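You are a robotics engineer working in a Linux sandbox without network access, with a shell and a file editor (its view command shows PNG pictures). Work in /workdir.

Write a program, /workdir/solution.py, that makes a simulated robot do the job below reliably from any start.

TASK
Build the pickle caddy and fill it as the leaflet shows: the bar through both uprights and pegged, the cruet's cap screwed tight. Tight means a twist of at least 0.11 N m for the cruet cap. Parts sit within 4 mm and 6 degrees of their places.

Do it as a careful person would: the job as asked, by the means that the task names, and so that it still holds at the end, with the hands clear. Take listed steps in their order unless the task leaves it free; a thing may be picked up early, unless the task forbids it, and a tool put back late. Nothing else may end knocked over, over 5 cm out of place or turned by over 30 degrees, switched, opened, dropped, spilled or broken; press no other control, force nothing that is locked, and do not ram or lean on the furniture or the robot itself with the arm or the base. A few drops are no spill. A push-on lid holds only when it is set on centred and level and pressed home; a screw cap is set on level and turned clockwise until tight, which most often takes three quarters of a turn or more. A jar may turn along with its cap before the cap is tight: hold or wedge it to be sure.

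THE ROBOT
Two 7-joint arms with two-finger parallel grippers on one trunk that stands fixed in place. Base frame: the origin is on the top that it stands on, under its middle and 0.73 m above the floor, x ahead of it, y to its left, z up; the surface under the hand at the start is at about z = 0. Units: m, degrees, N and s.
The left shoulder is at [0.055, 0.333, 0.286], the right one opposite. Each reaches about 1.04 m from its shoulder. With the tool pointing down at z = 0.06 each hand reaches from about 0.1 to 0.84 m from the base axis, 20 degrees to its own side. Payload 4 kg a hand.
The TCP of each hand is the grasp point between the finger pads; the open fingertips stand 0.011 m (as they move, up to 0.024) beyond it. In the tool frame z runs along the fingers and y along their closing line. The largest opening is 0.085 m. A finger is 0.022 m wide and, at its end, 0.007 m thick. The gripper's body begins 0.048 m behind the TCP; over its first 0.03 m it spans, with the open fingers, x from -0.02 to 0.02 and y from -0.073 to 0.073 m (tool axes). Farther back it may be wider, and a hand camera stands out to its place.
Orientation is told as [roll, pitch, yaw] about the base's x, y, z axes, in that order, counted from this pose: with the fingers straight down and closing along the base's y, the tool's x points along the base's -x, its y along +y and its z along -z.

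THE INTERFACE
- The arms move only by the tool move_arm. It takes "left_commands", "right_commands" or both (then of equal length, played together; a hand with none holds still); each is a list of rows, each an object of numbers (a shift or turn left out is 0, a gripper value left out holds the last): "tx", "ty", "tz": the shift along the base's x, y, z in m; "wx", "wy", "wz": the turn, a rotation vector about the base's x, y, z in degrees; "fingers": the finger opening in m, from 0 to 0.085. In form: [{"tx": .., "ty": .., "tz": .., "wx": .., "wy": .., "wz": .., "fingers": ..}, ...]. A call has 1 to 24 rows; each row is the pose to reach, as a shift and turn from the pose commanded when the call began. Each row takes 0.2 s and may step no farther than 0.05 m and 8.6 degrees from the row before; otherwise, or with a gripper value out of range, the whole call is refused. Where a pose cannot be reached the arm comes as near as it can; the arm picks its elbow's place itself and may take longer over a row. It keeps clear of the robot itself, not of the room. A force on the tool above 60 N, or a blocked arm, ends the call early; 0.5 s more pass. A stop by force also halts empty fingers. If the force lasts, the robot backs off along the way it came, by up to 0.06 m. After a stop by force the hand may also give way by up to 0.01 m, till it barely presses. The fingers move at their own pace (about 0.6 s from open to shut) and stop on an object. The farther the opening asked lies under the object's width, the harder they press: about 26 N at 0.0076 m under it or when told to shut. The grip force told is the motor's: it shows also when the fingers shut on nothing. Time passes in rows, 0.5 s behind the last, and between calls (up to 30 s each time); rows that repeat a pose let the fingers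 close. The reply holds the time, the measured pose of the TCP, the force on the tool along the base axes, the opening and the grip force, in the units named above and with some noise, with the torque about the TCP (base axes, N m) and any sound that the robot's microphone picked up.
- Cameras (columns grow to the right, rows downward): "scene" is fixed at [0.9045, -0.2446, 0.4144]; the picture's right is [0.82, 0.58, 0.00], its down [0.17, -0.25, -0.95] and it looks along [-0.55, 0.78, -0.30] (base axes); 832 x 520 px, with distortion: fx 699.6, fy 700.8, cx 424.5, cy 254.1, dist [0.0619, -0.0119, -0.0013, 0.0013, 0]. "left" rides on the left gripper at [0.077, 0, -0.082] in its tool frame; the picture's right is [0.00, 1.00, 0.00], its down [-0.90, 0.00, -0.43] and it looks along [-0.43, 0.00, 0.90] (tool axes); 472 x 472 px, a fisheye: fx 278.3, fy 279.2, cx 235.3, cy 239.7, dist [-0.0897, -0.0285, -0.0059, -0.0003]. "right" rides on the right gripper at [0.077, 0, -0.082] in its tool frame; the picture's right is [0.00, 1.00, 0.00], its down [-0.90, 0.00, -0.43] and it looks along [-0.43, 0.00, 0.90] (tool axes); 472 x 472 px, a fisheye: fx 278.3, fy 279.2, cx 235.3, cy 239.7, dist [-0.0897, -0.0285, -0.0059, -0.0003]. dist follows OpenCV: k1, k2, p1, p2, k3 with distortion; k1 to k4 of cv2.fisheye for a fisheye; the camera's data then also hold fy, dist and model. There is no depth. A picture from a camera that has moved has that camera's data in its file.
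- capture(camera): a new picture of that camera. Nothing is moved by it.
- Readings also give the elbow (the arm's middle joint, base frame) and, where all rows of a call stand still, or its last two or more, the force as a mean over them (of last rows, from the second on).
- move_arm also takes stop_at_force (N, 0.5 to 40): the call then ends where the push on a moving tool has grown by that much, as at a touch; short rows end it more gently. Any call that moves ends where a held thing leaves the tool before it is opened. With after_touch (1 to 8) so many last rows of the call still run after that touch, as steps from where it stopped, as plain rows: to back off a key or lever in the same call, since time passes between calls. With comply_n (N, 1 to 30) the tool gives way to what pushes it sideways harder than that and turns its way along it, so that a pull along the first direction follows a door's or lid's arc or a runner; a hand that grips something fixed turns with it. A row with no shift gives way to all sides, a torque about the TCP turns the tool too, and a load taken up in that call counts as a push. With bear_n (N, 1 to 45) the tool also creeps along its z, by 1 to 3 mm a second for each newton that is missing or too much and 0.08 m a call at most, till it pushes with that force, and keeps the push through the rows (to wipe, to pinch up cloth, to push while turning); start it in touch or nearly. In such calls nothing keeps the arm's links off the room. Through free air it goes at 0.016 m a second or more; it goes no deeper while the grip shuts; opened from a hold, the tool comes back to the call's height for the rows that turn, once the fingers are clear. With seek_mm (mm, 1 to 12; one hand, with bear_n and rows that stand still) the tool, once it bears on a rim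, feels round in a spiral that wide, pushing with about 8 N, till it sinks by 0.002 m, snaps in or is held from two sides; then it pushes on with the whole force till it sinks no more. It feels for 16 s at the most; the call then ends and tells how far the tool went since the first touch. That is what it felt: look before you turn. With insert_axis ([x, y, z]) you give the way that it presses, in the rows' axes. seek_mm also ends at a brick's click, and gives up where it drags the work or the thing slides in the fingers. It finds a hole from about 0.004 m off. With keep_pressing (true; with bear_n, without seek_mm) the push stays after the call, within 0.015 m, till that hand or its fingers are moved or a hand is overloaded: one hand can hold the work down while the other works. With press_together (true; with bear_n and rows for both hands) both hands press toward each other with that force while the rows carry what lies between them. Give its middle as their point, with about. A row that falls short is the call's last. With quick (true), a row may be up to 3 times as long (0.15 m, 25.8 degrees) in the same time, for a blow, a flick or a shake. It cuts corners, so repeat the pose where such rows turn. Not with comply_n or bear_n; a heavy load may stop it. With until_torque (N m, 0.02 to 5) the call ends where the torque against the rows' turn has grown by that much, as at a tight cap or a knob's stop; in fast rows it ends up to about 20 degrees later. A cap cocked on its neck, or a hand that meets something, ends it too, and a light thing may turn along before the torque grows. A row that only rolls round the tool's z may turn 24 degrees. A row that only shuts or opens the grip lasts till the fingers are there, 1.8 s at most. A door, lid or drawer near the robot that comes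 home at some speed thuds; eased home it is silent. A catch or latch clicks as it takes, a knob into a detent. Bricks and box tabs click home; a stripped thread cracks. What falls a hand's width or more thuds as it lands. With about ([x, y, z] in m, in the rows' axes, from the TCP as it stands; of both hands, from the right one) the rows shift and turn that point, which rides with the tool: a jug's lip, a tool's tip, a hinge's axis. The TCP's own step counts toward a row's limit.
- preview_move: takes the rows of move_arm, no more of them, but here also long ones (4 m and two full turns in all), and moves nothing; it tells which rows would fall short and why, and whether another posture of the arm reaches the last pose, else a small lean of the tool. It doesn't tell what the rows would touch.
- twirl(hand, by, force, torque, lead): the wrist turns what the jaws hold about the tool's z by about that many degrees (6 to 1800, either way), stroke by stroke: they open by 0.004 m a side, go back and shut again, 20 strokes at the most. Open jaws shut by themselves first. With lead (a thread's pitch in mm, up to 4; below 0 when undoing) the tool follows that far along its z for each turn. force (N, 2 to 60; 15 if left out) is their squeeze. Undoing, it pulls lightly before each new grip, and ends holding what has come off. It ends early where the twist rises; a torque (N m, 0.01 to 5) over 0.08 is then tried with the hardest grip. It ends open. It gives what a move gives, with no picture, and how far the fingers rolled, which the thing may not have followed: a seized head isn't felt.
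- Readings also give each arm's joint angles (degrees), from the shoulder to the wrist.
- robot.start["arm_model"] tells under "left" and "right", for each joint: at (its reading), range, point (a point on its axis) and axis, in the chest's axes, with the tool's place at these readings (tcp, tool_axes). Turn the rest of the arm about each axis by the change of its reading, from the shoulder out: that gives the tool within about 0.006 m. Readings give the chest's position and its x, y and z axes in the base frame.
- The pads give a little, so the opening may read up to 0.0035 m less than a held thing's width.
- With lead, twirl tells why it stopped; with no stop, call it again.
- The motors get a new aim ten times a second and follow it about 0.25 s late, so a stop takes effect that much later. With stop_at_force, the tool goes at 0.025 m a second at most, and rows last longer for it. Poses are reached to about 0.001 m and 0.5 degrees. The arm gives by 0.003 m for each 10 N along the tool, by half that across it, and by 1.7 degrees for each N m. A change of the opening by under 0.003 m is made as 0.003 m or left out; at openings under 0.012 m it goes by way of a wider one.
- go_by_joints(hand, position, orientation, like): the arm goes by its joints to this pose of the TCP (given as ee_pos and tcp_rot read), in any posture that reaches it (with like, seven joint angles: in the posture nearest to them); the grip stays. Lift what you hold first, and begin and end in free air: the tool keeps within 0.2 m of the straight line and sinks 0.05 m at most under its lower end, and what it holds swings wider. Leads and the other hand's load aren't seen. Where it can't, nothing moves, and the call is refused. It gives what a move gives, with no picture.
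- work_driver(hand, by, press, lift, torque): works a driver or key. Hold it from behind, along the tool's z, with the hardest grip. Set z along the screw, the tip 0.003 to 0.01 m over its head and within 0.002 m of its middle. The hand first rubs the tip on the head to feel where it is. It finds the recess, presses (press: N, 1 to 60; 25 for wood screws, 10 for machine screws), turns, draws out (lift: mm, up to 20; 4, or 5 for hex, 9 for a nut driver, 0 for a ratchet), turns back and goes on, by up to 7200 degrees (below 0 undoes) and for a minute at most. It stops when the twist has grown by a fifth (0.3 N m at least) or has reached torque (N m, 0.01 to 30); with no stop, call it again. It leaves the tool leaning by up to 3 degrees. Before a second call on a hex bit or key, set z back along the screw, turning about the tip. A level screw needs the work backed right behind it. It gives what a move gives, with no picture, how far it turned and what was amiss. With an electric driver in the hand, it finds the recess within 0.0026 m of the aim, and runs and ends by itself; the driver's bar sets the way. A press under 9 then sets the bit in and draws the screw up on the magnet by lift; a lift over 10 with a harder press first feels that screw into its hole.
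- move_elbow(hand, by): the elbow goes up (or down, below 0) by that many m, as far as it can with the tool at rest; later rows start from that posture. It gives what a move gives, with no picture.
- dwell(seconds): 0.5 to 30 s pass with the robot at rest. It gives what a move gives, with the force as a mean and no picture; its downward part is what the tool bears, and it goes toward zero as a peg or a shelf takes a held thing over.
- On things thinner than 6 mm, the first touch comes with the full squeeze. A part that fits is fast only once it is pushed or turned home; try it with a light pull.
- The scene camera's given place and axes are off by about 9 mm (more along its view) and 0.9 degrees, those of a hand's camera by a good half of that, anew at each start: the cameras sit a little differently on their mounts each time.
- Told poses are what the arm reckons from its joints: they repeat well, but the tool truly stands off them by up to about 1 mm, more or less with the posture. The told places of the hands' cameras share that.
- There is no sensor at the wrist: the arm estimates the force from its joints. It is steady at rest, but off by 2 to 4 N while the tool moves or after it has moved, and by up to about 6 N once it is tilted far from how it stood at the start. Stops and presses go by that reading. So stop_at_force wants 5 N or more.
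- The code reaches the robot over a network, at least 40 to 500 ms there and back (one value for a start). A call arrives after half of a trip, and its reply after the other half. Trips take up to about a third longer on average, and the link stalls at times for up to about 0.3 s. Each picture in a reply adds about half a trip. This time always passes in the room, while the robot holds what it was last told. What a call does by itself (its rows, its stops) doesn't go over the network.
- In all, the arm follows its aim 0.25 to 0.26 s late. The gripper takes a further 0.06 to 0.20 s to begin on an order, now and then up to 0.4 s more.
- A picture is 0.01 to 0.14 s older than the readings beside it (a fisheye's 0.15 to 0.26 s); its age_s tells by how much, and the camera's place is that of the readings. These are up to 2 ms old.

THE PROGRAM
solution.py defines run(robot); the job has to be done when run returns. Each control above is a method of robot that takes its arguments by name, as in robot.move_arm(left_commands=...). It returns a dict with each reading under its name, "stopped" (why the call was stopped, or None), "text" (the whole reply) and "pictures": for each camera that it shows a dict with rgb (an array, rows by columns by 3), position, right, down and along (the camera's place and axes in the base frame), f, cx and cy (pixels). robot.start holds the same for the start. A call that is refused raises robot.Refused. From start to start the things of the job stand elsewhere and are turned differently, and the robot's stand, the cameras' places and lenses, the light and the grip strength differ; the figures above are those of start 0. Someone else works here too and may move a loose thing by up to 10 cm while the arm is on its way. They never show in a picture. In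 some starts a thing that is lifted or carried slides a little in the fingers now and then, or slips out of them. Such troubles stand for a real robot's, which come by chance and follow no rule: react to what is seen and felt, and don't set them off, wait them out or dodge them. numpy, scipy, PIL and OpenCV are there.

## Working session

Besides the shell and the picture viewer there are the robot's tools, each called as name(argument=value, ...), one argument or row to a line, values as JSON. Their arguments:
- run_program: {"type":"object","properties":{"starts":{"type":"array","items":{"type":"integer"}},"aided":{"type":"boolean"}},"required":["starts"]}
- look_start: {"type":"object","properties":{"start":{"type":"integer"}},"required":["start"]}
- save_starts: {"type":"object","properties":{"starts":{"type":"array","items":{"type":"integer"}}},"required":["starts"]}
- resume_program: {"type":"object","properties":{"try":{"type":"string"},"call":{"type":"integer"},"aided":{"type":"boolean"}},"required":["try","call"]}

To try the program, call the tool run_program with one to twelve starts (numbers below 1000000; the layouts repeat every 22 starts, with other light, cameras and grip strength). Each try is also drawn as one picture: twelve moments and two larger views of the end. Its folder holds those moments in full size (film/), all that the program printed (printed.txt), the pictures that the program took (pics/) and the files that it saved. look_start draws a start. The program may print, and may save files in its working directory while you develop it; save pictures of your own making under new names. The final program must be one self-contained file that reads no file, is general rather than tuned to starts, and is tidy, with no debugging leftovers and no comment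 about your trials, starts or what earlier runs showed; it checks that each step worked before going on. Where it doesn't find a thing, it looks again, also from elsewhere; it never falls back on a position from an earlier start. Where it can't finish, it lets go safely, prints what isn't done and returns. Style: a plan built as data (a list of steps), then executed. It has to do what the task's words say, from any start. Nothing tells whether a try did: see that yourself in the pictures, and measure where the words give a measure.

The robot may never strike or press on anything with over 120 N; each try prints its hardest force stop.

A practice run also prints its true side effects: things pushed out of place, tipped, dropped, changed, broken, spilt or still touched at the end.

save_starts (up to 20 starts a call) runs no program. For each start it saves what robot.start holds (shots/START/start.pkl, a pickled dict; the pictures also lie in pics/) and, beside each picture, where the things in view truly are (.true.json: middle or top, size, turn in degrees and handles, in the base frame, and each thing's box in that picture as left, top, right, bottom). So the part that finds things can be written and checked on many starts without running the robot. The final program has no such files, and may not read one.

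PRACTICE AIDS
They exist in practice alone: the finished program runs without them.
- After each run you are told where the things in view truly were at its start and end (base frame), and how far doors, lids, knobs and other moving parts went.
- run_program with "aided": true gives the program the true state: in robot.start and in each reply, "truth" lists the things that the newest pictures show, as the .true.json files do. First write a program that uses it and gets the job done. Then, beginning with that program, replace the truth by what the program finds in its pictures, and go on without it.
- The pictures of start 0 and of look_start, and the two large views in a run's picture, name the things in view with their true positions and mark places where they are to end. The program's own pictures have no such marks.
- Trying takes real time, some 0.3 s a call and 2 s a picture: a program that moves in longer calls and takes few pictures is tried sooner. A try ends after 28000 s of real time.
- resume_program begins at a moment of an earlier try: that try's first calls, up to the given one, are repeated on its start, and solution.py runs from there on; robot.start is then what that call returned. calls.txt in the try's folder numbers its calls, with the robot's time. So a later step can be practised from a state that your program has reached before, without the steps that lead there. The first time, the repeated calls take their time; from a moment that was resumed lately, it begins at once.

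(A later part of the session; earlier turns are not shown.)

```bash
cd /workdir && cat src/55_plan.py src/58_hand.py
```

```text
# ---------------------------------------------------------------- reach and room of the left hand

SHOULDER = np.array([0.055, 0.333, 0.286])
UPPER_ARM, FOREARM, HAND_LENGTH = 0.421, 0.314, 0.309
SHORTEST_SPAN, LONGEST_SPAN = 0.275, 0.718
APPROACH = 50 * MM


def polar(tool):
    """The wrist's bearing, radius and height about the shoulder, the tool's roll and its lean."""
    wrist = backed(tool, HAND_LENGTH)[:3, 3] - SHOULDER
    lean = swing(-Z, tool[:3, 2])
    yaw = heading(-lean.T @ tool[:3, 0])
    return np.r_[heading(wrist), norm(wrist[:2]), wrist[2], wrap(heading(wrist) - yaw - np.pi),
                 turn(-yaw * Z) @ turn_vector(lean)]


def from_polar(values):
    bearing, radius, height, roll = values[:4]
    rotation = turn((bearing - roll - np.pi) * Z) @ tool_axes(0, values[4:])
    return backed(frame(SHOULDER + radius * level(bearing) + height * Z, rotation), -HAND_LENGTH)


def strain(tool):
    """How awkward a pose is for the arm; infinite where it is out of reach."""
    wrist = backed(tool, HAND_LENGTH)[:3, 3] - SHOULDER
    span = norm(wrist)
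    if not SHORTEST_SPAN < span < LONGEST_SPAN or tool[2, 2] > -np.cos(63 * DEG) or norm(wrist[:2]) < 0.17:
        return np.inf
    droop = np.arccos((span ** 2 + FOREARM ** 2 - UPPER_ARM ** 2) / (2 * span * FOREARM))
    bend = angle_between(turn(droop * unit(np.cross(Z, wrist))) @ wrist, tool[:3, 2])
    roll = polar(tool)[3]
    if bend > 108 * DEG or abs(roll) > 172 * DEG or abs(heading(wrist)) > 125 * DEG:
        return np.inf
    return (roll / (130 * DEG)) ** 4 + ramp(span, 0.66, LONGEST_SPAN) ** 2 + ramp(span, 0.32, SHORTEST_SPAN) ** 2


@functools.cache
def hand_skin(millimetres):
    """Points all over the hand at that opening."""
    points = []
    for box in hand_boxes(millimetres * MM):
        ends = np.reshape(box, (3, 2))
        step = np.interp(ends[2, 1], (-250, -165, -60, -10), (24, 14, 7, 4))
        grid = np.stack(np.meshgrid(*(np.linspace(a, b, int((b - a) / step) + 2) for a, b in ends)), axis=-1)
        points.append(grid[np.any((grid == ends[:, 0]) | (grid == ends[:, 1]), axis=-1)])
    return np.vstack(points) * MM


def hand_points(tool, opening):
    return carry(tool, hand_skin(round(opening / MM)))


def gaps(points, things, enough=20 * MM):
    """How near the points come to each thing, as far as that is under enough."""
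    found = [enough]
    low, high = points.min(axis=0), points.max(axis=0)
    for thing in things:
        if box_distance(thing.centre, low, high) < thing.solid.radius + enough:
            seen = local(thing.pose, points)
            near = seen[np.all((seen > thing.solid.low - enough) & (seen < thing.solid.high + enough), axis=1)]
            found.append(thing.solid.distance(near).min(initial=enough))
    return np.array(found)


def crowding(points, things):
    """How closely things crowd round the points; infinite where one touches."""
    found = gaps(points, things, 12 * MM)
    return np.inf if found.min() < 0.9 * MM else 3 * np.sum((1 - found / (12 * MM)) ** 2)


def route(start, goal, body, things, margin=14 * MM):
    """Poses from start to goal, round the shoulder and just high enough for the body to pass."""
    a, b = polar(start), polar(goal)
    count = int(max(gap_between(start, goal)[0] / (20 * MM), norm((b - a)[3:]) / (9 * DEG))) + 2
    ways, lifts = np.linspace(a, b, count), []

    def raised(values, lift):
        height = values[2] + lift
        radius = np.clip(values[1], np.sqrt(max(SHORTEST_SPAN ** 2 - height ** 2, 0)), np.sqrt(0.727 ** 2 - height ** 2))
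        return from_polar(np.r_[values[0], radius, height, values[3:]])

    for values in ways:
        clear = (lift for lift in np.arange(0, 0.3, 10 * MM)
                 if gaps(carry(raised(values, lift), body), things, margin).min() >= margin)
        lifts.append(next(clear, None))
    if None in lifts:
        raise Trouble("there is no free way for the hand")
    rising = np.minimum(np.maximum.accumulate(lifts), np.maximum.accumulate(lifts[::-1])[::-1])
    lifts = np.max([rising, np.r_[rising[1:], 0], np.r_[0, rising[:-1]]], axis=0)
    return [start] + [raised(values, lift) for values, lift in zip(ways, lifts)] + [goal]


def viewpoints(thing, others, opening, near):
    """Two tool poses from which the camera sees the thing closely and from different sides."""
    point, offers, chosen = thing.centre, [], []
    leans = [np.zeros(3)] + [tilt * DEG * level(way) for tilt in (18, 36) for way in spread(0, 2 * np.pi, 45 * DEG)]
    for yaw, lean, distance in itertools.product(spread(0, 2 * np.pi, 20 * DEG), leans, (70 * MM, 110 * MM)):
        tool = backed(frame(point, tool_axes(yaw, lean)), distance + min(thing.solid.radius, 70 * MM))
        cost = strain(tool) + (norm(lean) / (20 * DEG)) ** 2 + 10 * distance
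        if cost < np.inf:
            offers.append((cost + 4 * (not marks_facing(thing, carry(tool, CAMERA_PLACE))), tool))
    for _ in range(2):
        roll = polar(chosen[-1] if chosen else near)[3]
        for _, tool in sorted(offers, key=lambda offer: offer[0] + 0.4 * abs(polar(offer[1])[3] - roll)):
            eye = carry(tool, CAMERA_PLACE)
            sight = np.linspace(point, eye, 40)[6:]
            apart = all(angle_between(eye - point, carry(other, CAMERA_PLACE) - point) > 27 * DEG for other in chosen)
            if apart and gaps(sight, others).min() > 8 * MM and gaps(hand_points(tool, opening), others).min() > 16 * MM:
                chosen.append(tool)
                break
    return chosen


# ---------------------------------------------------------------- ways to hold the parts

ALL_ROUND, BY_FACES, BY_EDGES = tuple(range(0, 360, 15)), (90, 270), (0, 180)
SLANTS = sorted({side * slant for slant in (0, 10, 20, 32, 45, 57, 72, 90, 105, 120, 135) for side in (1, -1)}, key=abs)


@dataclass(frozen=True)
class Grip:
    """A point of a part between the pads, how far the tips reach past it, and the part's width there (mm)."""
    point: tuple
    depth: float
    width: float
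    spins: tuple = ALL_ROUND
    cost: float = 0.0

    @property
    def opening(self):
        return min(WIDE_OPEN, (self.width + 18) * MM)

    def tool(self, spin, slant):
        """The tool's pose in the part's axes."""
        over = frame(np.multiply(self.point, MM), tool_axes(0, slant * DEG * Y))
        return frame(rotation=turn(spin * DEG * Z)) @ backed(over, fingertip(self.width * MM) - self.depth * MM)

    def bite(self, solid, slant):
        """The area (square mm) over which a pad bears on the part."""
        pad = np.array(list(itertools.product(spread(-11, 11, 1), [self.width / 2 - 1.5], spread(-38, 0, 1))))
        points = carry(self.tool(self.spins[0], slant), pad * MM + fingertip(self.width * MM) * Z)
        return np.sum(solid.distance(points) < 0)


GRIPS = {
    CROCK: [Grip((0, 0, 38), 10, 56)],
    CRUET: [Grip((0, 0, 41), 9, 46)],
    SHAKER: [Grip((0, 0, 66), 12, 34), Grip((0, 0, 62), 6, 34, cost=1)],
    LID: [Grip((0, 0, 20), 6.5, 15.6), Grip((0, 0, 21), 3, 15.6, cost=3), Grip((0, 0, 6), 2, 56, cost=8)],
    CAP: [Grip((0, 0, 8), 5.5, 32), Grip((0, 0, 9), 3, 32, cost=2), Grip((0, 0, 9), 0, 32, cost=5)],
    UPRIGHT: [Grip((0, 0, 125), 20, 56, BY_EDGES), Grip((0, 0, 110), 0, 56, BY_EDGES, 3),
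              Grip((0, 0, 110), -6, 56, BY_EDGES, 5), Grip((0, 0, 123), 19, 10, BY_FACES, 6)],
    PEG: [Grip((0, 0, 44), 5.5, 7, BY_FACES), Grip((0, 0, 45), 5.5, 24, BY_EDGES, 3),
          Grip((0, 0, 40), 2, 24, BY_EDGES, 6), Grip((0, 0, 27), -7.3, 24, BY_EDGES, 8)],
    BAR: [Grip((along, 0, 0), 5, 16, (0, 180), abs(along) / 15) for along in (0, 35, -35, 65, -65, 90, -90)],
}


@dataclass
class Hold:
    """How to take a thing to a goal: the grip, and the tool's poses where it takes and where it leaves it."""
    cost: float
    grip: Grip
    take: np.ndarray
    leave: np.ndarray


def easy_poses(thing, grip, slant, others, opening):
    """The least awkward few tool poses for that grip on the thing, each with its cost."""
    tools = [thing.pose @ grip.tool(spin, slant) for spin in grip.spins]
    found = []
    costs = [strain(tool) + strain(backed(tool, APPROACH)) + 12 * (1 + tool[2, 2]) ** 2 for tool in tools]
    for cost, tool in sorted(zip(costs, tools), key=lambda offer: offer[0]):
        if cost == np.inf or (len(found) > 2 and cost > sorted(c for c, _ in found)[2]):
            break
        swept = np.vstack([hand_points(tool, grip.width * MM), hand_points(shifted(tool, 20 * MM * Z), grip.width * MM)]
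                          + [hand_points(backed(tool, share * APPROACH), opening) for share in (0, 0.5, 1)])
        cost += crowding(swept, others)
        if cost < np.inf and thing.distance(hand_points(tool, opening)).min() > 2 * MM:
            found.append((cost, tool))
    return found


def find_hold(thing, goal, others, grips, slants=SLANTS, avoid=()):
    """The best way to take the thing to the goal in one grip, or None; tool poses to avoid cost more."""
    best = None
    for base_cost, grip, slant in sorted(((grip.cost + abs(slant) / 9, grip, slant) for grip in grips
                                          for slant in slants), key=lambda offer: offer[0]):
        if best and base_cost > best.cost:
            break
        takes = easy_poses(thing, grip, slant, others, grip.opening) if grip.bite(thing.solid, slant) > 15 else []
        leaves = easy_poses(thing.at(goal), grip, slant, others, (grip.width + 9) * MM) if takes else []
        for (a, take), (b, leave) in itertools.product(takes, leaves):
            tried = sum(gap_between(take, pose)[1] < 25 * DEG and gap_between(take, pose)[0] < 20 * MM for pose in avoid)
            rolling = abs(polar(take)[3] - polar(leave)[3]) * (0.2 + 2 * norm(leave[:2, 2]))
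            if best is None or base_cost + a + b + rolling + 4 * tried < best.cost:
                best = Hold(base_cost + a + b + rolling + 4 * tried, grip, take, leave)
    return best


# ---------------------------------------------------------------- a hand and its load

TOUCH = 7


def aligned(thing, target):
    """The target pose, spun as far as the thing's symmetry allows toward how it is turned now."""
    if thing.solid.round:
        return frame(target[:3, 3], swing(thing.pose[:3, 2], target[:3, 2]) @ thing.pose[:3, :3])
    return min((target @ frame(rotation=turn(spin * Z)) for spin in (0, np.pi)),
               key=lambda pose: gap_between(pose, thing.pose)[1])


class Hand:
    """An arm that moves among known things, and the load that it holds."""

    def __init__(self, robot, side):
        self.arm, self.things, self.seats = Arm(robot, side), {}, {}
        self.load = self.grip = self.in_hand = self.taken_from = None

    def others(self, thing):
        return [other for other in self.things.values() if other is not thing]

    def follow(self):
        """Keeps the load's pose up with the hand, and notices when it has slipped out."""
        if self.load is None:
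            return
        self.load.pose = self.arm.pose @ self.in_hand
        if self.arm.opening < (self.grip.width - 5) * MM:
            name, self.load = self.load.name, None
            raise Trouble(f"the {name} slipped out of the fingers")

    def move(self, goal, step=45 * MM, **options):
        """Goes straight to the goal; tells whether nothing stopped the hand."""
        finished = self.arm.move(goal, step, **options)
        self.follow()
        return finished

    def travel(self, goal, opening=None):
        """Goes to the goal over whatever is in the way."""
        for _ in range(2):
            body = [hand_points(frame(), width) for width in {self.arm.opening, opening or self.arm.opening}]
            if self.load:
                body.append(carry(self.in_hand, self.load.solid.skin))
            self.arm.play(rows_through(route(self.arm.pose, goal, np.vstack(body), self.others(self.load))), opening)
            self.follow()
            distance, angle = gap_between(self.arm.pose, goal)
            if distance < 4 * MM and angle < 3 * DEG:
                return
            if norm(self.arm.force) > 12:
                break
        raise Trouble("the hand did not get to its goal")

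    def tool_for(self, target):
        """The tool's pose that has the load at the target."""
        return aligned(self.load, target) @ inverse(self.in_hand)

    def come_down(self, thing, tool):
        """Goes the last bit of the way to that pose on the thing, feeling for what may be in the way."""
        self.move(backed(tool, 0.8 * APPROACH))
        if not self.move(tool, 5 * MM, stop_at_force=TOUCH + 1) and gap_between(self.arm.pose, tool)[0] > 3 * MM:
            raise Trouble(f"the hand met something on its way to the {thing.name}")

    def close_on(self, thing, grip):
        self.arm.set_opening((grip.width - 8) * MM)
        if not -4.5 < self.arm.opening / MM - grip.width < 2.5:
            self.arm.set_opening(grip.opening)
            raise Trouble(f"the fingers did not close on the {thing.name} as they should")
        self.load, self.grip, self.taken_from = thing, grip, thing.pose
        self.in_hand = inverse(self.arm.pose) @ thing.pose
        self.seats.pop(thing.name, None)

    def carry_to(self, tool):
        """Draws the load gently up and out of what it stands in, and brings it to that pose of the tool."""
        self.move(shifted(self.arm.pose, 24 * MM * Z), 6 * MM)
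        self.travel(tool)

    def let_go(self, retreat=APPROACH):
        self.load = None
        self.arm.set_opening((self.grip.width + 9) * MM)
        goal = backed(self.arm.pose, retreat)
        if retreat and not self.move(goal, 15 * MM):
            self.move(goal, 15 * MM)

    def put_down(self, goal):
        """Lowers the load from just above the goal till it touches, and leaves it there."""
        self.move(shifted(self.tool_for(goal), 20 * MM * Z), 10 * MM)
        self.move(shifted(self.tool_for(goal), -6 * MM * Z), 2 * MM, stop_at_force=TOUCH)
        self.let_go()

    def press(self, force, poses):
        """Plays the poses while the tool bears down with that force."""
        self.arm.play(poses, bear_n=force, insert_axis=[0.0, 0.0, -1.0])
        self.follow()

    def ease_off(self):
        """Takes the push off the tool."""
        for _ in range(3):
            if self.arm.force[2] > 3.5:
                self.move(shifted(self.arm.pose, 0.3 * MM * self.arm.force[2] * Z))

    def recover(self):
        """Puts back whatever the hand still holds, and lifts the hand clear."""
        if not self.load:
            self.move(backed(self.arm.pose, 30 * MM), 15 * MM)
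        elif self.load.name in self.seats:
            self.let_go()
        else:
            self.move(shifted(self.arm.pose, 25 * MM * Z), 8 * MM)
            self.travel(shifted(self.taken_from @ inverse(self.in_hand), 25 * MM * Z))
            self.put_down(self.taken_from)

    def withdraw(self):
        """Leaves the hand empty and clear of the work."""
        try:
            self.recover()
        except Trouble:
            if self.load:
                self.move(shifted(self.arm.pose, -self.load.centre[2] * Z), 3 * MM, stop_at_force=TOUCH)
                self.let_go()
        self.move(shifted(self.arm.pose, max(0.28 - self.arm.pose[2, 3], 0) * Z), 25 * MM)
```

```bash
cd /workdir && cat src/60_work.py
```

```text
# ---------------------------------------------------------------- looking, taking and leaving

WORK_AREA = np.array([[0.03, 0.06], [0.68, 1.24]])
SURVEY = [frame((x, y, z), tool_axes(yaw * DEG, lean * DEG * X)) for x, y, z, yaw, lean in (
    (0.30, 0.85, 0.28, -10, 0), (0.33, 0.62, 0.28, -20, 0), (0.33, 0.40, 0.28, -90, 0), (0.34, 0.22, 0.28, -110, 0),
    (0.37, 0.40, 0.28, -180, 0), (0.36, 0.64, 0.28, -180, 0), (0.34, 0.86, 0.28, -180, 0), (0.28, 0.95, 0.26, -260, 15))]
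SEARCH_ORDER = ("upright 1", "upright 2", "bar", "shaker", "cruet", "blue lid", "blue crock", "white crock",
                "white lid", "cap", "peg 1", "peg 2")
GLIMPSED, SEEN = 0.2, 0.42
HELPER_PARKED = frame((0.40, 0.22, 0.33), tool_axes(0))
CRAMPED, HELPER_REACH = 0.135, 0.79


def overlooks(point):
    """Tool poses from which the camera looks down on the point from three sides."""
    turns = [tool_axes(heading(point - SHOULDER) - np.pi + roll * DEG) for roll in (-110, -5, 100)]
    return [frame(point - 0.05 * axes[:, 0] + 0.22 * Z, axes) for axes in turns]


class Worker(Hand):
    """The left hand with its camera, what it knows of the room, and the right hand as its helper."""

    def __init__(self, robot):
        super().__init__(robot, "left")
        self.robot, self.mount, self.helper = robot, Mount(), Hand(robot, "right")
        self.things = {"table": Thing("table", TABLE, pose=frame(2 * X)),
                       "column": Thing("column", COLUMN, pose=frame(SHOULDER * (1, 1, 0))),
                       "right column": Thing("column", COLUMN, pose=frame(SHOULDER * (1, -1, 0)))}
        self.strays, self.failed_takes = set(), []

    @property
    def base(self):
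        return self.things["base"]

    def note_seat(self, thing):
        """Remembers where the thing sits on the base, so that it moves along with the base."""
        self.seats[thing.name] = inverse(self.base.pose) @ thing.pose

    # ---- looking

    def look(self):
        """Takes a picture, and notes which loose parts it does not show where they were."""
        self.arm.rest()
        self.follow()
        picture = self.robot.capture(camera="left")["pictures"]["left"]
        view = View(picture, self.arm.pose, self.arm.opening, self.mount)
        loose = [thing for thing in self.others(self.load) if thing.name in SEARCH_ORDER and thing.name not in self.seats]
        self.strays.update(thing.name for thing in loose if missing(thing, view, self.others(thing)))
        return view

    def look_from(self, tools):
        views = []
        for tool in tools:
            self.travel(tool)
            views.append(self.look())
        return views

    def look_at(self, thing):
        return self.look_from(viewpoints(thing, self.others(thing), self.arm.opening, self.arm.pose))

    def area(self, around=None, reach=140 * MM):
        """The part of the table that is worth searching, all of it or about a point."""
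        area = np.minimum(WORK_AREA, (self.things["table"].pose[0, 3], np.inf))
        return area if around is None else np.clip(around[:2] + [[-reach], [reach]], *area)

    def find(self, thing, views, area, enough, count=3):
        """Searches the area for the thing and keeps its pose if it fits well enough."""
        results = search(thing, views, self.others(thing), area, count)
        if not results or results[0][0] < enough:
            return False
        thing.pose = results[0][1]
        self.things[thing.name] = thing
        return True

    def survey(self):
        """Looks over the table, learns how the camera sits, and finds the board and the parts."""
        self.helper.move(HELPER_PARKED)
        self.arm.set_opening(WIDE_OPEN)
        views = self.look_from(SURVEY)
        board, base = Thing("board", BOARD, "black"), Thing("base", *PARTS["base"])
        if not all(self.find(thing, views, self.area(), 0.05, 1) for thing in (board, base)):
            raise Trouble("the board and the base are not to be seen")
        close = self.look_from(overlooks(base.centre))
        fit(base, close, at_rest(base), (), (14, 10, 7, 5, 3, 2, 2), self.mount)
        base.pose = match(base, close, [board])[1]
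        views += close
        board.pose = match(board, views, [base])[1]
        self.things["table"].pose = frame(table_edge(views, board) * X)
        behind_board = np.array([[board.centre[0] - 0.27, 0.2], [board.centre[0] - 0.155, 1.1]])
        for _, pose in search(Thing("leaflet", LEAFLET, "white"), views, [], behind_board, 1):
            self.things["leaflet"] = Thing("leaflet", LEAFLET_STAND, pose=pose)
        for name in SEARCH_ORDER:
            thing = Thing(name, *PARTS[name])
            if self.find(thing, views, self.area(), GLIMPSED) and thing.solid in RACKS and tilt_of(thing.pose) < 10 * DEG:
                place = frame((*thing.pose[:2, 3], BOARD_TOP), turn(heading(thing.pose[:3, 0]) * Z))
                self.things[f"rack of {name}"] = Thing("rack", RACKS[thing.solid], pose=place)
        fit(base, views, at_rest(base), self.others(base), (4, 3, 2, 2), self.mount)

    def locate(self, thing, views):
        """Fits the thing in close views: where it was believed to be, or else nearby."""
        others, loose = self.others(thing), thing.at(thing.pose)
        score, pose = match(thing, views, others)
        loose_score = fit(loose, views, Belief(thing.pose, (4, 4, 4), (6, 6, 6)), others)
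        loose_score -= 0.25 * wrong_marks(loose, views, others)
        differs = abs(loose.centre[2] - thing.at(pose).centre[2]) > 3 * MM or angle_between(loose.pose[:3, 2], pose[:3, 2]) > 4 * DEG
        if differs and loose_score > score + 0.15:
            score, pose = loose_score, loose.pose
        if score < 0.62:
            score, pose = max([(score, pose)] + search(thing, views, others, self.area(thing.centre), 2, True),
                              key=lambda result: result[0])
        if score >= GLIMPSED:
            thing.pose = pose
        return score

    def inspect(self, name):
        """Finds a part from close by, if need be after a search of the whole table; gives the views."""
        thing = self.things.get(name) or Thing(name, *PARTS[name])
        for attempt in range(4):
            if thing.pose is None or attempt == 2:
                self.travel(SURVEY[0], WIDE_OPEN)
                if not self.find(thing, self.look_from(SURVEY), self.area(), GLIMPSED, 5):
                    break
            believed, views = thing.centre, self.look_at(thing)
            if views and self.locate(thing, views) >= SEEN and norm(thing.centre - believed) < 40 * MM:
                self.strays.discard(name)
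                return views
        raise Trouble(f"the {name} is not to be seen")

    def find_strays(self):
        """Looks for the parts that have left their places, so that the hand keeps clear of them."""
        for name in sorted(self.strays - set(self.seats)):
            thing = self.things[name]
            views = self.look_at(thing)
            if views:
                self.locate(thing, views)
        self.strays.clear()

    def see_base(self, views):
        """Fits the base anew, and with it all that has been put into it; tells whether it was seen."""
        base, others = self.base, self.others(self.base)

        def trial(shift, yaw):
            thing = base.at(shifted(turned(base.pose, turn(yaw * DEG * Z), base.centre), shift))
            return fit(thing, views, at_rest(thing), others, (7, 4, 2.5, 2)), thing.pose

        score, pose = trial(0, 0)
        if score < 0.72:
            nearby = [trial(8 * MM * level(way), yaw) for way in spread(0, 2 * np.pi, 61 * DEG) for yaw in (-3, 3)]
            nearby += [trial(way * along * MM * base.pose[:3, 0], 0) for along in range(8, 48, 7) for way in (-1, 1)]
            score, pose = max([(score, pose)] + nearby, key=lambda result: result[0])
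        if score >= 0.45:
            self.move_base(pose)
        return score >= 0.45

    def move_base(self, pose):
        self.base.pose = pose
        for name, seat in self.seats.items():
            if self.things[name] is not self.load:
                self.things[name].pose = pose @ seat

    def find_base(self):
        """Rises and looks down on the base, searching round about if it has gone; gives the views."""
        base = self.base
        self.move(shifted(self.arm.pose, max(0.24 - self.arm.pose[2, 3], 0) * Z), 25 * MM)
        views = self.look_from(overlooks(base.centre))
        if not self.see_base(views):
            others = [other for other in self.others(base) if other.name not in self.seats]
            for _, pose in search(base, views, others, self.area(base.centre, 250 * MM), 1):
                self.move_base(aligned(base, pose))
            if not self.see_base(views):
                raise Trouble("the base is not to be seen")
        return views

    def look_at_base(self):
        """A view that shows the base: from where the hand is, or else from above."""
        view = self.look()
        return view if self.see_base([view]) else self.find_base()[-1]

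    def see_load(self, view):
        """Fits the load in the fingers, where it may have slid or swung a little."""
        load, tool, others = self.load, view.tool, self.others(self.load)
        pinch, closing = carry(load.pose, np.multiply(self.grip.point, MM)), tool[:3, 1]
        across = unit(np.cross(closing, Z))
        axes = np.column_stack([across, closing, np.cross(across, closing)])

        def trial(slide, swung, shifts, turns):
            pose = turned(shifted(load.pose, -slide * MM * Z), turn(swung * DEG * closing), pinch)
            thing, belief = load.at(pose), Belief(pose, shifts, turns, axes, pinch)
            return fit(thing, [view], belief, others, (5, 3, 2, 2)), thing.pose

        score, pose = trial(0, 0, (3, 1, 0.03), (0.03, 0.03, 0.1))
        slides = itertools.product((0, 4, 8, 13), (0, -4, 4, -11, 11)) if score < 0.6 else [(0, 0)]
        slid_score, slid_pose = max((trial(slide, swung, (0.03, 1, 3), (0.03, 3, 0.1)) for slide, swung in slides),
                                    key=lambda result: result[0])
        load.pose = slid_pose if slid_score > score + 0.1 else pose
        self.in_hand = inverse(tool) @ load.pose
        return max(score, slid_score)

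    # ---- taking and leaving

    def take(self, thing, hold, views):
        """Grips the thing as the hold says, after a last look from just above it."""
        on_thing, others, seen = inverse(thing.pose) @ hold.take, self.others(thing), thing.at(thing.pose)
        self.failed_takes.append(hold.take)
        self.travel(backed(hold.take, APPROACH), hold.grip.opening)
        view = self.look()
        if fit(seen, [view], at_rest(thing), others) < 0.25 or norm(seen.centre - thing.centre) > 3 * MM:
            self.failed_takes.pop()
            raise Trouble(f"the {thing.name} is no longer where it was")
        fit(thing, views + [view], at_rest(thing), others, (3, 2, 2))
        self.come_down(thing, thing.pose @ on_thing)
        self.close_on(thing, hold.grip)
        self.failed_takes.pop()

    def free_spots(self, thing, reach):
        """Spots on the board, within that reach of the right shoulder, with room for the thing; the handiest first."""
        board, offers = self.things["board"], []
        others = [other for other in self.others(thing) if other.solid not in (BOARD, TABLE)]
        for x, y in itertools.product(spread(-0.12, 0.11, 20 * MM), spread(-0.33, 0.33, 20 * MM)):
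            spot = carry(board.pose, np.array([x, y, BOARD_TOP]))
            room = gaps(spot + np.outer((15, 50, 100), Z) * MM, others, 0.1).min() - min(thing.solid.high[:2].max(), 40 * MM)
            cost = strain(frame(spot + 50 * MM * Z, tool_axes(heading(spot - SHOULDER) - np.pi)))
            if room > 15 * MM and cost < np.inf and norm(spot[:2] - SHOULDER[:2] * (1, -1)) < reach:
                offers.append((2 * cost - 30 * min(room, 60 * MM) + 2 * norm(spot - thing.centre), spot))
        spots = []
        for _, spot in sorted(offers, key=lambda offer: offer[0]):
            if len(spots) < 5 and all(norm(spot - other) > 70 * MM for other in spots):
                spots.append(spot)
        return spots

    def better_rests(self, thing, reach=np.inf):
        """Poses on the board from which the thing is easier to take, the best kind first."""
        solid, spots = thing.solid, self.free_spots(thing, reach)
        if solid.round:
            leaning = [[turn(tilt * DEG * level(way)) for way in spread(0, 2 * np.pi, 90 * DEG)] for tilt in (25, 38)]
            lying = [swing(Z, level(way * DEG)) for way in (-135, -90, 180, -45, 135, 0)]
            kinds = [[np.eye(3)], *leaning, lying] if solid in (LID, CAP) else [[np.eye(3)], lying]
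        else:
            kinds = [[turn(yaw * Z) @ thing.pose[:3, :3] for yaw in np.radians([90, -90, 180, 0, 45, -45])]]
        board = self.things["board"]
        others = [other for other in self.others(thing) if other.solid not in (BOARD, TABLE)]
        for rotations, spot in itertools.product(kinds, spots):
            for pose in settled(solid, np.array(rotations), spot, [board]):
                if gaps(carry(pose, solid.skin), others).min() > 12 * MM:
                    yield pose

    def put_down(self, goal):
        self.see_load(self.look())
        super().put_down(goal)

    def get_help(self, thing):
        """Has the right hand bring the thing out into the open; tells whether it had a way to."""
        helper = self.helper
        helper.things = {name: other.at(mirrored(other.pose)) for name, other in self.things.items()}
        twin = helper.things[thing.name]
        for goal in self.better_rests(thing, HELPER_REACH):
            hold = find_hold(twin, mirrored(goal), helper.others(twin), GRIPS[thing.solid], avoid=self.failed_takes)
            if hold:
                break
        else:
            return False
        self.travel(SURVEY[0])
        self.failed_takes.append(hold.take)
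        try:
            helper.travel(backed(hold.take, APPROACH), hold.grip.opening)
            helper.come_down(twin, hold.take)
            helper.close_on(twin, hold.grip)
            helper.carry_to(shifted(hold.leave, 25 * MM * Z))
            helper.put_down(mirrored(goal))
        finally:
            helper.withdraw()
            helper.travel(HELPER_PARKED)
            thing.pose = mirrored(twin.pose)
        return True

    def set_right(self, thing, views, suits=None):
        """Takes a thing that lies awkwardly and sets it down where it is easier to take (and suits, if told)."""
        if norm((thing.centre - SHOULDER)[:2]) < CRAMPED and self.get_help(thing):
            return
        for goal in filter(suits or (lambda pose: True), self.better_rests(thing)):
            hold = find_hold(thing, goal, self.others(thing), GRIPS[thing.solid], avoid=self.failed_takes)
            if hold:
                self.take(thing, hold, views)
                self.carry_to(shifted(hold.leave, 25 * MM * Z))
                self.put_down(goal)
                return
        raise Trouble(f"the {thing.name} cannot be reached")

    def fetch(self, name, goal, above):
        """Brings the part to that height above the goal."""
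        for _ in range(4):
            views = self.inspect(name)
            thing, hold = self.things[name], None
            grips, others = GRIPS[thing.solid], self.others(thing)
            if not thing.solid.round:
                hold = find_hold(thing, goal, others, grips, avoid=self.failed_takes)
            elif tilt_of(thing.pose) < 2 * DEG:
                hold = find_hold(thing, goal, others, grips[:1], SLANTS[:1 if thing.solid is CAP else 5], self.failed_takes)
            if hold:
                self.take(thing, hold, views)
                self.carry_to(shifted(hold.leave, above * Z))
                return
            self.set_right(thing, views)
        raise Trouble(f"the {name} could not be set right")
```

```bash
cd /workdir && cat src/70_steps.py; cat dev/trace.py; cat lg.sh
```

```text
# ---------------------------------------------------------------- putting a part into its seat

HOVER = 8 * MM
NUDGES = np.array([(0, 0), (0, 0), (1.7, 0), (-1.7, 0), (0, 1.7), (0, -1.7), (3.4, 0), (-3.4, 0)]) * MM


@dataclass
class Step:
    """What is done with a part: its place (mm) on another part, how deep (mm) that lies, and the push home (N)."""
    action: callable
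    part: str
    on: str
    place: tuple
    depth: float = 0.0
    push: float = 0.0

    def seat(self, worker):
        return worker.things[self.on].pose @ frame(np.multiply(self.place, MM))


def see_bar(worker, views):
    """Fits the bar, which lies loose in the windows; tells how well that went."""
    bar = worker.things["bar"]
    score = fit(bar, views, Belief(bar.pose, (3, 1, 0.01), (0.01, 0.01, 0.3), bar.pose[:3, :3]), worker.others(bar), (5, 3, 2, 2))
    worker.note_seat(bar)
    return score


def aim(worker, step):
    """After a fresh look: the tool's pose that has the load in its seat."""
    view = worker.look_at_base()
    worker.see_load(view)
    if step.on == "bar":
        see_bar(worker, [view])
    return worker.tool_for(step.seat(worker))


def insert(worker, step):
    """Lowers the load into its seat; where it lands on the rim, it tries again a little to the side."""
    depth = step.depth * MM
    for ahead, aside in NUDGES:
        goal = aim(worker, step)
        if gap_between(worker.arm.pose, shifted(goal, (depth + HOVER) * Z))[0] > 6 * MM:
            worker.travel(shifted(goal, (depth + HOVER) * Z))
            goal = aim(worker, step)
        goal = shifted(goal, ahead * np.cross(Z, goal[:3, 1]) + aside * goal[:3, 1])
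        worker.move(shifted(goal, (depth + 3 * MM) * Z))
        worker.move(shifted(goal, -2 * MM * Z), 2 * MM, stop_at_force=TOUCH)
        if depth / 2 < worker.arm.pose[2, 3] - goal[2, 3] < depth - 3 * MM:
            worker.move(shifted(goal, -2 * MM * Z), 2 * MM, stop_at_force=TOUCH)
        if worker.arm.pose[2, 3] - goal[2, 3] < depth / 2:
            return
        worker.move(shifted(goal, (depth + HOVER) * Z), 10 * MM)
    raise Trouble(f"the {step.part} did not go into its seat")


def is_seated(worker, step, views):
    """Whether the views show the part in its seat."""
    thing = worker.things[step.part]
    thing.pose = aligned(thing, step.seat(worker))
    seen = thing.at(thing.pose)
    score = fit(seen, views, Belief(thing.pose, (0.5, 0.5, 0.5), (0.5, 0.5, 0.5)), worker.others(thing))
    return score >= 0.33 and norm(seen.centre - thing.centre) < 3 * MM and gap_between(seen.pose, thing.pose)[1] < 5 * DEG


def check_seat(worker, step):
    """Makes sure that the part is in its seat; in doubt it looks from other sides."""
    thing = worker.things[step.part]
    worker.seats.pop(step.part, None)
    if not (is_seated(worker, step, [worker.look_at_base()]) or is_seated(worker, step, worker.look_at(thing))):
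        raise Trouble(f"the {thing.name} does not sit in its seat")
    worker.note_seat(thing)


def put_in(worker, step):
    worker.fetch(step.part, step.seat(worker), step.depth * MM + HOVER)
    insert(worker, step)
    worker.press(step.push, [worker.arm.pose] * 4)
    worker.ease_off()
    worker.let_go()
    check_seat(worker, step)


# ---------------------------------------------------------------- screwing the cap on

THREAD_LENGTH, THREAD_PITCH = 6.5 * MM, 3 * MM
CAP_GRIP = Grip((0, 0, 9), 5, 32)
TIGHT = 0.125


def free_stroke(worker, cap_pose):
    """The tool's pose on the cap from which it can turn farthest clockwise, and how far."""
    others = [thing for thing in worker.things.values() if thing.name not in ("cap", "cruet")]
    step, tools = 5, [frame(cap_pose[:3, 3]) @ CAP_GRIP.tool(-spin, 0) for spin in range(0, 360, 5)]
    costs = np.array([strain(tool) if gaps(hand_points(tool, 42 * MM), others).min() > 3 * MM else np.inf for tool in tools])
    offers = [(np.roll(costs, -first)[:count + 1].max() - count / 2, first, count)
              for first in range(len(tools)) for count in range(6, 19)]
    cost, first, count = min(offers)
    if cost == np.inf:
        raise Trouble("there is no room to turn the cap")
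    return tools[first], count * step * DEG


def turn_cap(worker, start, angle, push, wedge=0.0):
    """One stroke: takes the cap, bears on it and turns it clockwise; gives the twist that it bore at the end.

    Bearing down keeps the cruet from turning along, and leaning it by the wedge jams it in its well.
    """
    arm, cap = worker.arm, worker.things["cap"]

    def grasp():
        return frame(carry(cap.pose, CAP_GRIP.tool(0, 0)[:3, 3]), start[:3, :3])

    worker.move(grasp(), 10 * MM)
    if not worker.see_base([worker.look()]):
        worker.find_base()
        worker.travel(backed(grasp(), 35 * MM))
    worker.move(grasp(), 10 * MM)
    worker.close_on(cap, CAP_GRIP)
    worker.note_seat(cap)
    foot = worker.things["cruet"].pose[:3, 3] + 9 * MM * Z
    worker.move(shifted(turned(arm.pose, turn(-wedge * worker.base.pose[:3, 0]), foot), -0.3 * MM * push * Z))
    worker.press(push, [arm.pose] * 2 + line(arm.pose, arm.pose @ frame(rotation=turn(angle * Z))))
    loaded = arm.torque[2]
    worker.ease_off()
    twist = loaded - arm.torque[2]
    worker.let_go(0)
    return twist


def screw_on(worker, step):
    """Sets the cap on, runs it down its thread, and tightens it till two strokes have met the full twist."""
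    def risen(rise):
        return replace(step, place=np.add(step.place, max(rise, 0) / MM * Z))

    def note_cap(rise):
        worker.things[step.part].pose = risen(rise).seat(worker)
        worker.note_seat(worker.things[step.part])

    rise, twists = THREAD_LENGTH, []
    if step.part in worker.seats:
        rise = worker.things[step.part].pose[2, 3] - step.seat(worker)[2, 3]
        check_seat(worker, risen(rise))
    else:
        put_in(worker, replace(risen(rise), push=TOUCH))
    start, angle = free_stroke(worker, step.seat(worker))
    worker.travel(backed(start, 40 * MM), 42 * MM)
    while rise > 0.7 * MM:
        turn_cap(worker, start, angle, 9)
        rise -= THREAD_PITCH * angle / (2 * np.pi)
        note_cap(rise)
    while len(twists) < 12 and sum(twist >= TIGHT for twist in twists) < 2:
        twists.append(turn_cap(worker, start, min(angle, 45 * DEG), step.push, min(3 + len(twists), 6) * DEG))
        note_cap(0)
    worker.move(backed(worker.arm.pose, APPROACH), 15 * MM)
    check_seat(worker, step)
    if max(twists) < TIGHT:
        print("not done: the cap is screwed down, but was not felt to be tight")


# ---------------------------------------------------------------- threading the bar

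BAR_END, OUTER_FACE, INNER_FACE = 125 * MM, 93 * MM, 83 * MM
BALANCED = BAR_END - SLOT_X * MM
BAR_GRIP = Grip((24, 0, 0), 5, 16, (180,))
HALF_TURN = frame(rotation=turn(np.pi * Z))
WINDOW_NUDGES = np.array([(0, 0), (0, 1.5), (0, -1.5), (1.5, 0), (-1.5, 0), (0, 3), (0, -3), (1.5, 1.5), (-1.5, -1.5),
                          (-1.5, 1.5), (1.5, -1.5), (0, 4.5), (0, -4.5)]) * MM


def window_line(worker, direction):
    """The pose midway between the two windows whose x runs through them, about in that direction."""
    middle = worker.base.pose @ frame((6 + WINDOW_Z) * MM * Z)
    return middle if middle[:3, 0] @ direction > 0 else middle @ HALF_TURN


def bar_with_tip_at(worker, direction, tip):
    return window_line(worker, direction) @ frame((tip - BAR_END) * X)


def tip_place(worker, direction):
    """How far along the line of the windows the bar's leading end is."""
    return local(window_line(worker, direction), worker.things["bar"].centre)[0] + BAR_END


def enter_window(worker, direction, face):
    """Pushes the bar's tip into the window in that face; where it butts, it tries again a little off."""
    for aside, up in WINDOW_NUDGES:
        view = worker.look()
        worker.see_base([view])
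        worker.see_load(view)
        pivot = window_line(worker, direction) @ frame((face - 2 * SLOT_X * MM) * X)
        nudge = swing(pivot[:3, 0], pivot[:3, :3] @ (2 * SLOT_X * MM, aside, up))
        before, near, within = (worker.tool_for(turned(bar_with_tip_at(worker, direction, face + depth * MM), nudge, pivot[:3, 3]))
                                for depth in (-6, -3, 16))
        worker.move(before, 10 * MM)
        worker.move(near)
        worker.move(within, 2 * MM, stop_at_force=6)
        worker.see_base([worker.look()])
        if tip_place(worker, direction) > face + 12.5 * MM:
            worker.note_seat(worker.load)
            return True
        worker.move(shifted(worker.arm.pose, -14 * MM * pivot[:3, 0]), 4 * MM)
    return False


def slide_bar(worker, direction, tip):
    """Slides the bar along the windows till its tip is there."""
    for _ in range(3):
        goal = worker.tool_for(bar_with_tip_at(worker, direction, tip))
        worker.move(goal, 5 * MM, stop_at_force=9)
        worker.see_base([worker.look()])
        if abs(tip_place(worker, direction) - tip) < 1.2 * MM:
            return


def rest_bar(worker):
    """Leaves the bar lying on the sills."""
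    bar = worker.load
    worker.move(shifted(worker.arm.pose, -0.5 * MM * Z))
    worker.note_seat(bar)
    worker.let_go()


def ways_to_thread(worker, pose):
    """The ways to bring the bar from that pose to a window: the hold, the bar's pose for it and the direction."""
    bar, ways = worker.things["bar"], []
    others = worker.others(bar)
    for lying, direction in itertools.product((pose, pose @ HALF_TURN), np.outer((1, -1), worker.base.pose[:3, 0])):
        entry = bar_with_tip_at(worker, direction, -OUTER_FACE - 8 * MM)
        room = gaps(carry(entry @ frame(-10 * MM * X), BAR.skin), others).min()
        hold = room > 8 * MM and find_hold(bar.at(lying), entry, others, [BAR_GRIP], SLANTS[:7], worker.failed_takes)
        if hold and strain(shifted(hold.leave, 135 * MM * direction)) < np.inf:
            ways.append((hold, lying, direction))
    return sorted(ways, key=lambda way: way[0].cost)


def start_bar(worker):
    """Takes the bar from the table and pushes it through the first window till it balances there."""
    for _ in range(3):
        views, bar = worker.inspect("bar"), worker.things["bar"]
        ways = ways_to_thread(worker, bar.pose)
        if ways:
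            break
        worker.set_right(bar, views, lambda pose: ways_to_thread(worker, pose))
    else:
        raise Trouble("there is no way to bring the bar to a window")
    hold, bar.pose, direction = ways[0]
    worker.take(bar, hold, views)
    worker.carry_to(hold.leave)
    worker.look_at_base()
    worker.travel(worker.tool_for(bar_with_tip_at(worker, direction, -OUTER_FACE - 8 * MM)))
    if not enter_window(worker, direction, -OUTER_FACE):
        raise Trouble("the bar does not go into the first window")
    slide_bar(worker, direction, BALANCED)
    rest_bar(worker)


def find_resting_bar(worker):
    """Fits the bar where it was left in the windows, level or tipped either way; gives the views."""
    bar = worker.things["bar"]
    views = worker.look_at(bar)
    worker.see_base(views)
    windows = aligned(bar, window_line(worker, X))
    along = local(windows, bar.centre)[0]
    sill, resting = carry(windows, np.sign(along) * SLOT_X * MM * X), windows @ frame((along, 0, -0.5 * MM))
    trials = [bar.at(turned(resting, turn(pitch * DEG * resting[:3, 1]), sill)) for pitch in (0, -5, 5)]
    scores = [fit(trial, views, Belief(trial.pose, (3, 0.2, 0.01), (0.01, leeway, 3), trial.pose[:3, :3], sill),
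                  worker.others(bar), (9, 6, 4, 2.5, 2)) - 0.03 * leeway for trial, leeway in zip(trials, (0.01, 2, 2))]
    if max(scores) < SEEN:
        del worker.seats["bar"]
        raise Trouble("the bar is no longer in the window")
    bar.pose = trials[np.argmax(scores)].pose
    worker.note_seat(bar)
    return views


def centre_bar(worker, views):
    """Takes the bar between the uprights and slides it on through the second window to the middle."""
    bar = worker.things["bar"]
    direction = worker.base.centre - bar.centre
    direction, goal = window_line(worker, direction)[:3, 0], aligned(bar, window_line(worker, direction))
    along = local(bar.pose, (bar.centre + goal[:3, 3]) / 2)[0] / MM
    grips = [Grip((along, 0, 0), 5, 16, (0,)), Grip((-along, 0, 0), 5, 16, (180,))]
    hold = find_hold(bar, goal, worker.others(bar), grips, SLANTS[:5], worker.failed_takes)
    if not hold:
        raise Trouble("the bar cannot be reached between the uprights")
    worker.take(bar, hold, views)
    worker.note_seat(bar)
    through = tip_place(worker, direction) > OUTER_FACE
    if not through:
        worker.move(worker.tool_for(bar_with_tip_at(worker, direction, tip_place(worker, direction))), 3 * MM)
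        slide_bar(worker, direction, INNER_FACE - 8 * MM)
        through = enter_window(worker, direction, INNER_FACE)
    slide_bar(worker, direction, BAR_END if through else BALANCED)
    rest_bar(worker)


def thread_bar(worker, step):
    if step.part not in worker.seats:
        start_bar(worker)
    for _ in range(5):
        views = find_resting_bar(worker)
        if norm(worker.things[step.part].centre - step.seat(worker)[:3, 3]) < 2 * MM:
            return
        centre_bar(worker, views)
    raise Trouble("the bar does not come to the middle")


# ---------------------------------------------------------------- the job, in the leaflet's order

PLAN = [
    Step(put_in, "upright 1", "base", (-SLOT_X, 0, 6), depth=18, push=14),
    Step(put_in, "upright 2", "base", (SLOT_X, 0, 6), depth=18, push=14),
    Step(put_in, "white crock", "base", (*WELLS["white crock"][:2], 6), depth=18, push=10),
    Step(put_in, "blue crock", "base", (*WELLS["blue crock"][:2], 6), depth=18, push=10),
    Step(put_in, "white lid", "white crock", (0, 0, 46), depth=6, push=30),
    Step(put_in, "blue lid", "blue crock", (0, 0, 46), depth=6, push=30),
    Step(put_in, "cruet", "base", (*WELLS["cruet"][:2], 6), depth=18, push=10),
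    Step(screw_on, "cap", "cruet", (0, 0, 62), depth=5.5, push=15),
    Step(put_in, "shaker", "base", (*WELLS["shaker"][:2], 6), depth=18, push=10),
    Step(thread_bar, "bar", "base", (0, 0, 130)),
    Step(put_in, "peg 1", "bar", (-PEG_X, 0, -14), depth=22, push=10),
    Step(put_in, "peg 2", "bar", (PEG_X, 0, -14), depth=22, push=10),
]


def carry_out(worker, step, tries=5):
    """Does one step, starting it afresh after a trouble; tells whether it is done."""
    worker.failed_takes.clear()
    for attempt in range(tries):
        try:
            if attempt:
                worker.recover()
            worker.find_strays()
            step.action(worker, step)
            return True
        except (Trouble, worker.robot.Refused) as trouble:
            print(f"{step.part}: {trouble}")
    return False


def review(worker):
    """Looks the caddy over; gives the steps whose parts have left their seats. A part vouches for what it sits on."""
    views, undone, vouched = worker.find_base(), [], {step.on for step in PLAN}
    for step in (step for step in PLAN if step.part not in vouched):
        if not (is_seated(worker, step, views) or is_seated(worker, step, worker.look_at(worker.things[step.part]))):
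            del worker.seats[step.part]
            undone.append(step)
    return undone


def run(robot):
    worker, to_do = Worker(robot), list(PLAN)
    try:
        worker.survey()
        for _ in range(2):
            while to_do and carry_out(worker, to_do[0]):
                to_do.pop(0)
            if to_do:
                break
            to_do = review(worker)
            if not to_do:
                break
    except (Trouble, robot.Refused) as trouble:
        print(trouble)
    worker.withdraw()
    print("not done: " + ", ".join(step.part for step in to_do) if to_do else "the caddy is built and filled")


# ---- dev only: tracing
import pickle as _pk, time as _tm, traceback as _tb, os as _os
_TN={'caddy base':'base','white pickle crock':'white crock','blue pickle crock':'blue crock','soy cruet':'cruet','chilli shaker':'shaker','caddy upright':'upright','locking peg':'peg','carrying bar':'bar','white crock lid':'white lid','blue crock lid':'blue lid','cruet cap':'cap'}
def _r(v,k=1000,n=1): return '('+' '.join('%.*f'%(n,x*k) for x in v)+')'
class Rec:
    def __init__(s,robot):
        s.r=robot; s.start=robot.start; s.Refused=robot.Refused; s.f=open('log.txt','a'); s.p=open('calls.pkl','ab'); s.n=0; s.truth=[]; s.t=robot.start['t']; s.w=None; s.o=open('states.pkl','ab')
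        _pk.dump(('start',{},robot.start),s.p)
    def say(s,*a): print(*a,file=s.f,flush=True)
    def __getattr__(s,name):
        def call(**kw):
            s.n+=1
            try: r=getattr(s.r,name)(**kw)
            except s.Refused as e:
                s.say('#%d'%s.n,name,'REFUSED',e); _pk.dump((name,kw,str(e)),s.p); raise
            _pk.dump((name,kw,r),s.p); s.p.flush()
            if name=='capture':
                s.truth=r.get('truth') or []
                _pk.dump((s.n,_state(s.w)),s.o); s.o.flush()
            opt=' '.join('%s=%s'%(k[:6],np.round(v,3).tolist()) for k,v in kw.items() if not k.endswith('commands') and not isinstance(v,str) and k!='insert_axis')
            rows=kw.get('left_commands') or kw.get('right_commands') or []
            extra=[l for l in r['text'].split('\n') if l.strip() and not l.startswith(('left_','right_','t:','chest','left joints','right joints'))]
            if 'left_ee_pos' in r:
                s.t=r['t']; h='right' if 'right_commands' in kw else 'left'; extra=[l for l in extra if not l.startswith('stops so')]
                s.say('  #%d'%s.n,name[:4]+' R'*(h=='right'),len(rows),opt,'t%.0f'%r['t'],_r(r[h+'_ee_pos']),_r(r[h+'_tcp_rot'],1),'F'+_r(r[h+'_wrist_force'],1),'T'+_r(r[h+'_torque'],1,2),'op%.1f'%(r[h+'_opening']*1000),_r(r[h+'_joint angles'],1,0),extra or '')
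            else: s.say('  #%d'%s.n,name[:4])
            return r
        return call
    def vs(s,t):
        if t.pose is None: return t.name+' none'
        out='%s %s T%.1f'%(t.name,_r(t.centre),tilt_of(t.pose)/DEG)
        c=[x for x in s.truth if _TN.get(x['name'])==t.name.rstrip(' 12')]
        if c:
            x=min(c,key=lambda x:norm(t.centre-x['centre']))
            out+=' err%s trueT%d'%(_r(t.centre-x['centre']),x['tilt'])
            if not t.solid.round: out+=' yawerr%.1f'%(wrap(2*(heading(t.pose[:3,0])-x['yaw']*DEG))/2/DEG)
        return out
def _state(w):
    return dict(things={k:(t.name,t.pose) for k,t in w.things.items()},seats=w.seats,mount=w.mount.offset,taken_from=w.taken_from,load=w.load and w.load.name,grip=w.grip and tuple(w.grip.__dict__.values()),in_hand=w.in_hand)
def _restore(w,st):
    w.helper.arm.note(w.robot.start)
    for k,(n,p) in st['things'].items():
        so,pa=PARTS[n] if n in PARTS else ({'table':TABLE,'column':COLUMN,'board':BOARD,'leaflet':LEAFLET_STAND}.get(n) or RACKS[PARTS[k[8:]][0]],'black')
        w.things[k]=Thing(n,so,pa,np.array(p))
    w.seats={k:np.array(v) for k,v in st['seats'].items()}; w.mount.offset=np.array(st['mount'])
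    w.taken_from=st.get('taken_from')
    w.load=st['load'] and w.things[st['load']]; w.grip=st['grip'] and Grip(*st['grip']); w.in_hand=None if st['in_hand'] is None else np.array(st['in_hand'])
_SC=[]
_fit=fit
def fit(*a,**k):
    r=_fit(*a,**k); _SC.append(r); return r
def _wrap(name,after=None,before=None):
    meth=hasattr(Worker,name); f=getattr(Worker,name) if meth else globals()[name]
    def g(w,*a,**k):
        R=w.robot; t0=_tm.process_time(); n0=len(_SC)
        if before: R.say(name.upper(),before(w,R,*a))
        r=f(w,*a,**k)
        if after: R.say(name.upper(),after(w,R,r,*a),'sc'+_r(_SC[n0:][-6:],100,0),'cpu%.0f'%(_tm.process_time()-t0))
        return r
    if meth: setattr(Worker,name,g)
    else: globals()[name]=g
_wrap('survey',lambda w,R,r:'\n    '.join(R.vs(t) for t in w.things.values() if t.name in PARTS or t.name in('table','leaflet','board')))
_wrap('locate',lambda w,R,r,t,v:'%.2f '%r+R.vs(t))
_wrap('take',lambda w,R,r,t,h,v:R.vs(t),lambda w,R,t,h,v:'%s cost%.1f grip%s tilt%.0f roll%.0f>%.0f'%(t.name,h.cost,np.round(h.grip.point).tolist(),180-tilt_of(h.take)/DEG,polar(h.take)[3]/DEG,polar(h.leave)[3]/DEG))
_wrap('see_base',lambda w,R,r,v:R.vs(w.base))
_wrap('see_load',lambda w,R,r,v:'%.2f '%r+R.vs(w.load)+' inhand'+_r(w.in_hand[:3,3])+_r(w.in_hand[:3,2],57.3))
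_wrap('see_bar',lambda w,R,r,v:R.vs(w.things['bar'])+' seat'+_r(w.seats['bar'][:3,3]))
_wrap('find_resting_bar',lambda w,R,r:R.vs(w.things['bar'])+' seat'+_r(w.seats['bar'][:3,3]))
_wrap('insert',lambda w,R,r,s:'height %.1f'%((w.load.pose[2,3]-s.seat(w)[2,3])*1000))
_wrap('is_seated',lambda w,R,r,s,v:str(r)+' '+R.vs(w.things[s.part]))
_wrap('find_base',None,lambda w,R:'')
_wrap('turn_cap',lambda w,R,r,s,a,*b:'twist %.3f angle %.0f '%(r,a/DEG)+str([(x['yaw'],x['centre'][2],x['tilt']) for x in R.truth if x['name'] in('cruet cap','soy cruet')]))
_wrap('enter_window',lambda w,R,r,d,f:'%s tip %.1f'%(r,tip_place(w,d)*1000))
_wrap('slide_bar',lambda w,R,r,d,f:'tip %.1f '%(tip_place(w,d)*1000)+R.vs(w.load))
_wrap('get_help',lambda w,R,r,t:str(r)+' '+R.vs(t))
_wrap('set_right',None,lambda w,R,t,v,*a:t.name)
_wrap('recover',None,lambda w,R:'')
_wrap('find_strays',None,lambda w,R:str(w.strays))
_carry_out=carry_out
def carry_out(w,step,*a):
    R=w.robot; R.say('==== STEP',step.part,'call',R.n,'t%.0f'%R.t); _pk.dump((('step',step.part,R.n),_state(w)),R.o); R.o.flush()
    ok=_carry_out(w,step,*a); R.say('==== DONE' if ok else '==== FAILED',step.part,'t%.0f'%R.t); return ok
_init=Worker.__init__
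def _init2(w,robot): _init(w,robot); robot.w=w
Worker.__init__=_init2
_Tinit=Trouble.__init__
_ROBOT=[]
def _Tinit2(e,m): _Tinit(e,m); _ROBOT and _ROBOT[0].say('!!!! TROUBLE',m)
Trouble.__init__=_Tinit2
_run=run
def _main(robot): _run(robot)
def run(robot):
    robot=Rec(robot); _ROBOT.append(robot)
    try: _main(robot)
    except Exception: robot.say(_tb.format_exc()); print(_tb.format_exc()[-600:])
    if robot.w: _pk.dump((('step','end',robot.n),_state(robot.w)),robot.o); robot.o.flush()
#!/bin/bash
# lg.sh RUN FROMPATTERN NLINES [full]
f=$(ls -d /workdir/runs/$1/log.txt 2>/dev/null || ls -d /workdir/runs/$1*/log.txt | head -1)
grep -m1 -A"$3" -e "$2" "$f" | { if [ -z "$4" ]; then grep -v "dwel\|capt"; else cat; fi; } | sed -E 's/ \(-?[0-9]+( -?[0-9]+){6}\)//; s/-0\.0+([ )])/0\1/g; s/([ (])0\.0+([ )])/\10\2/g' | cut -c1-${W:-190}
```

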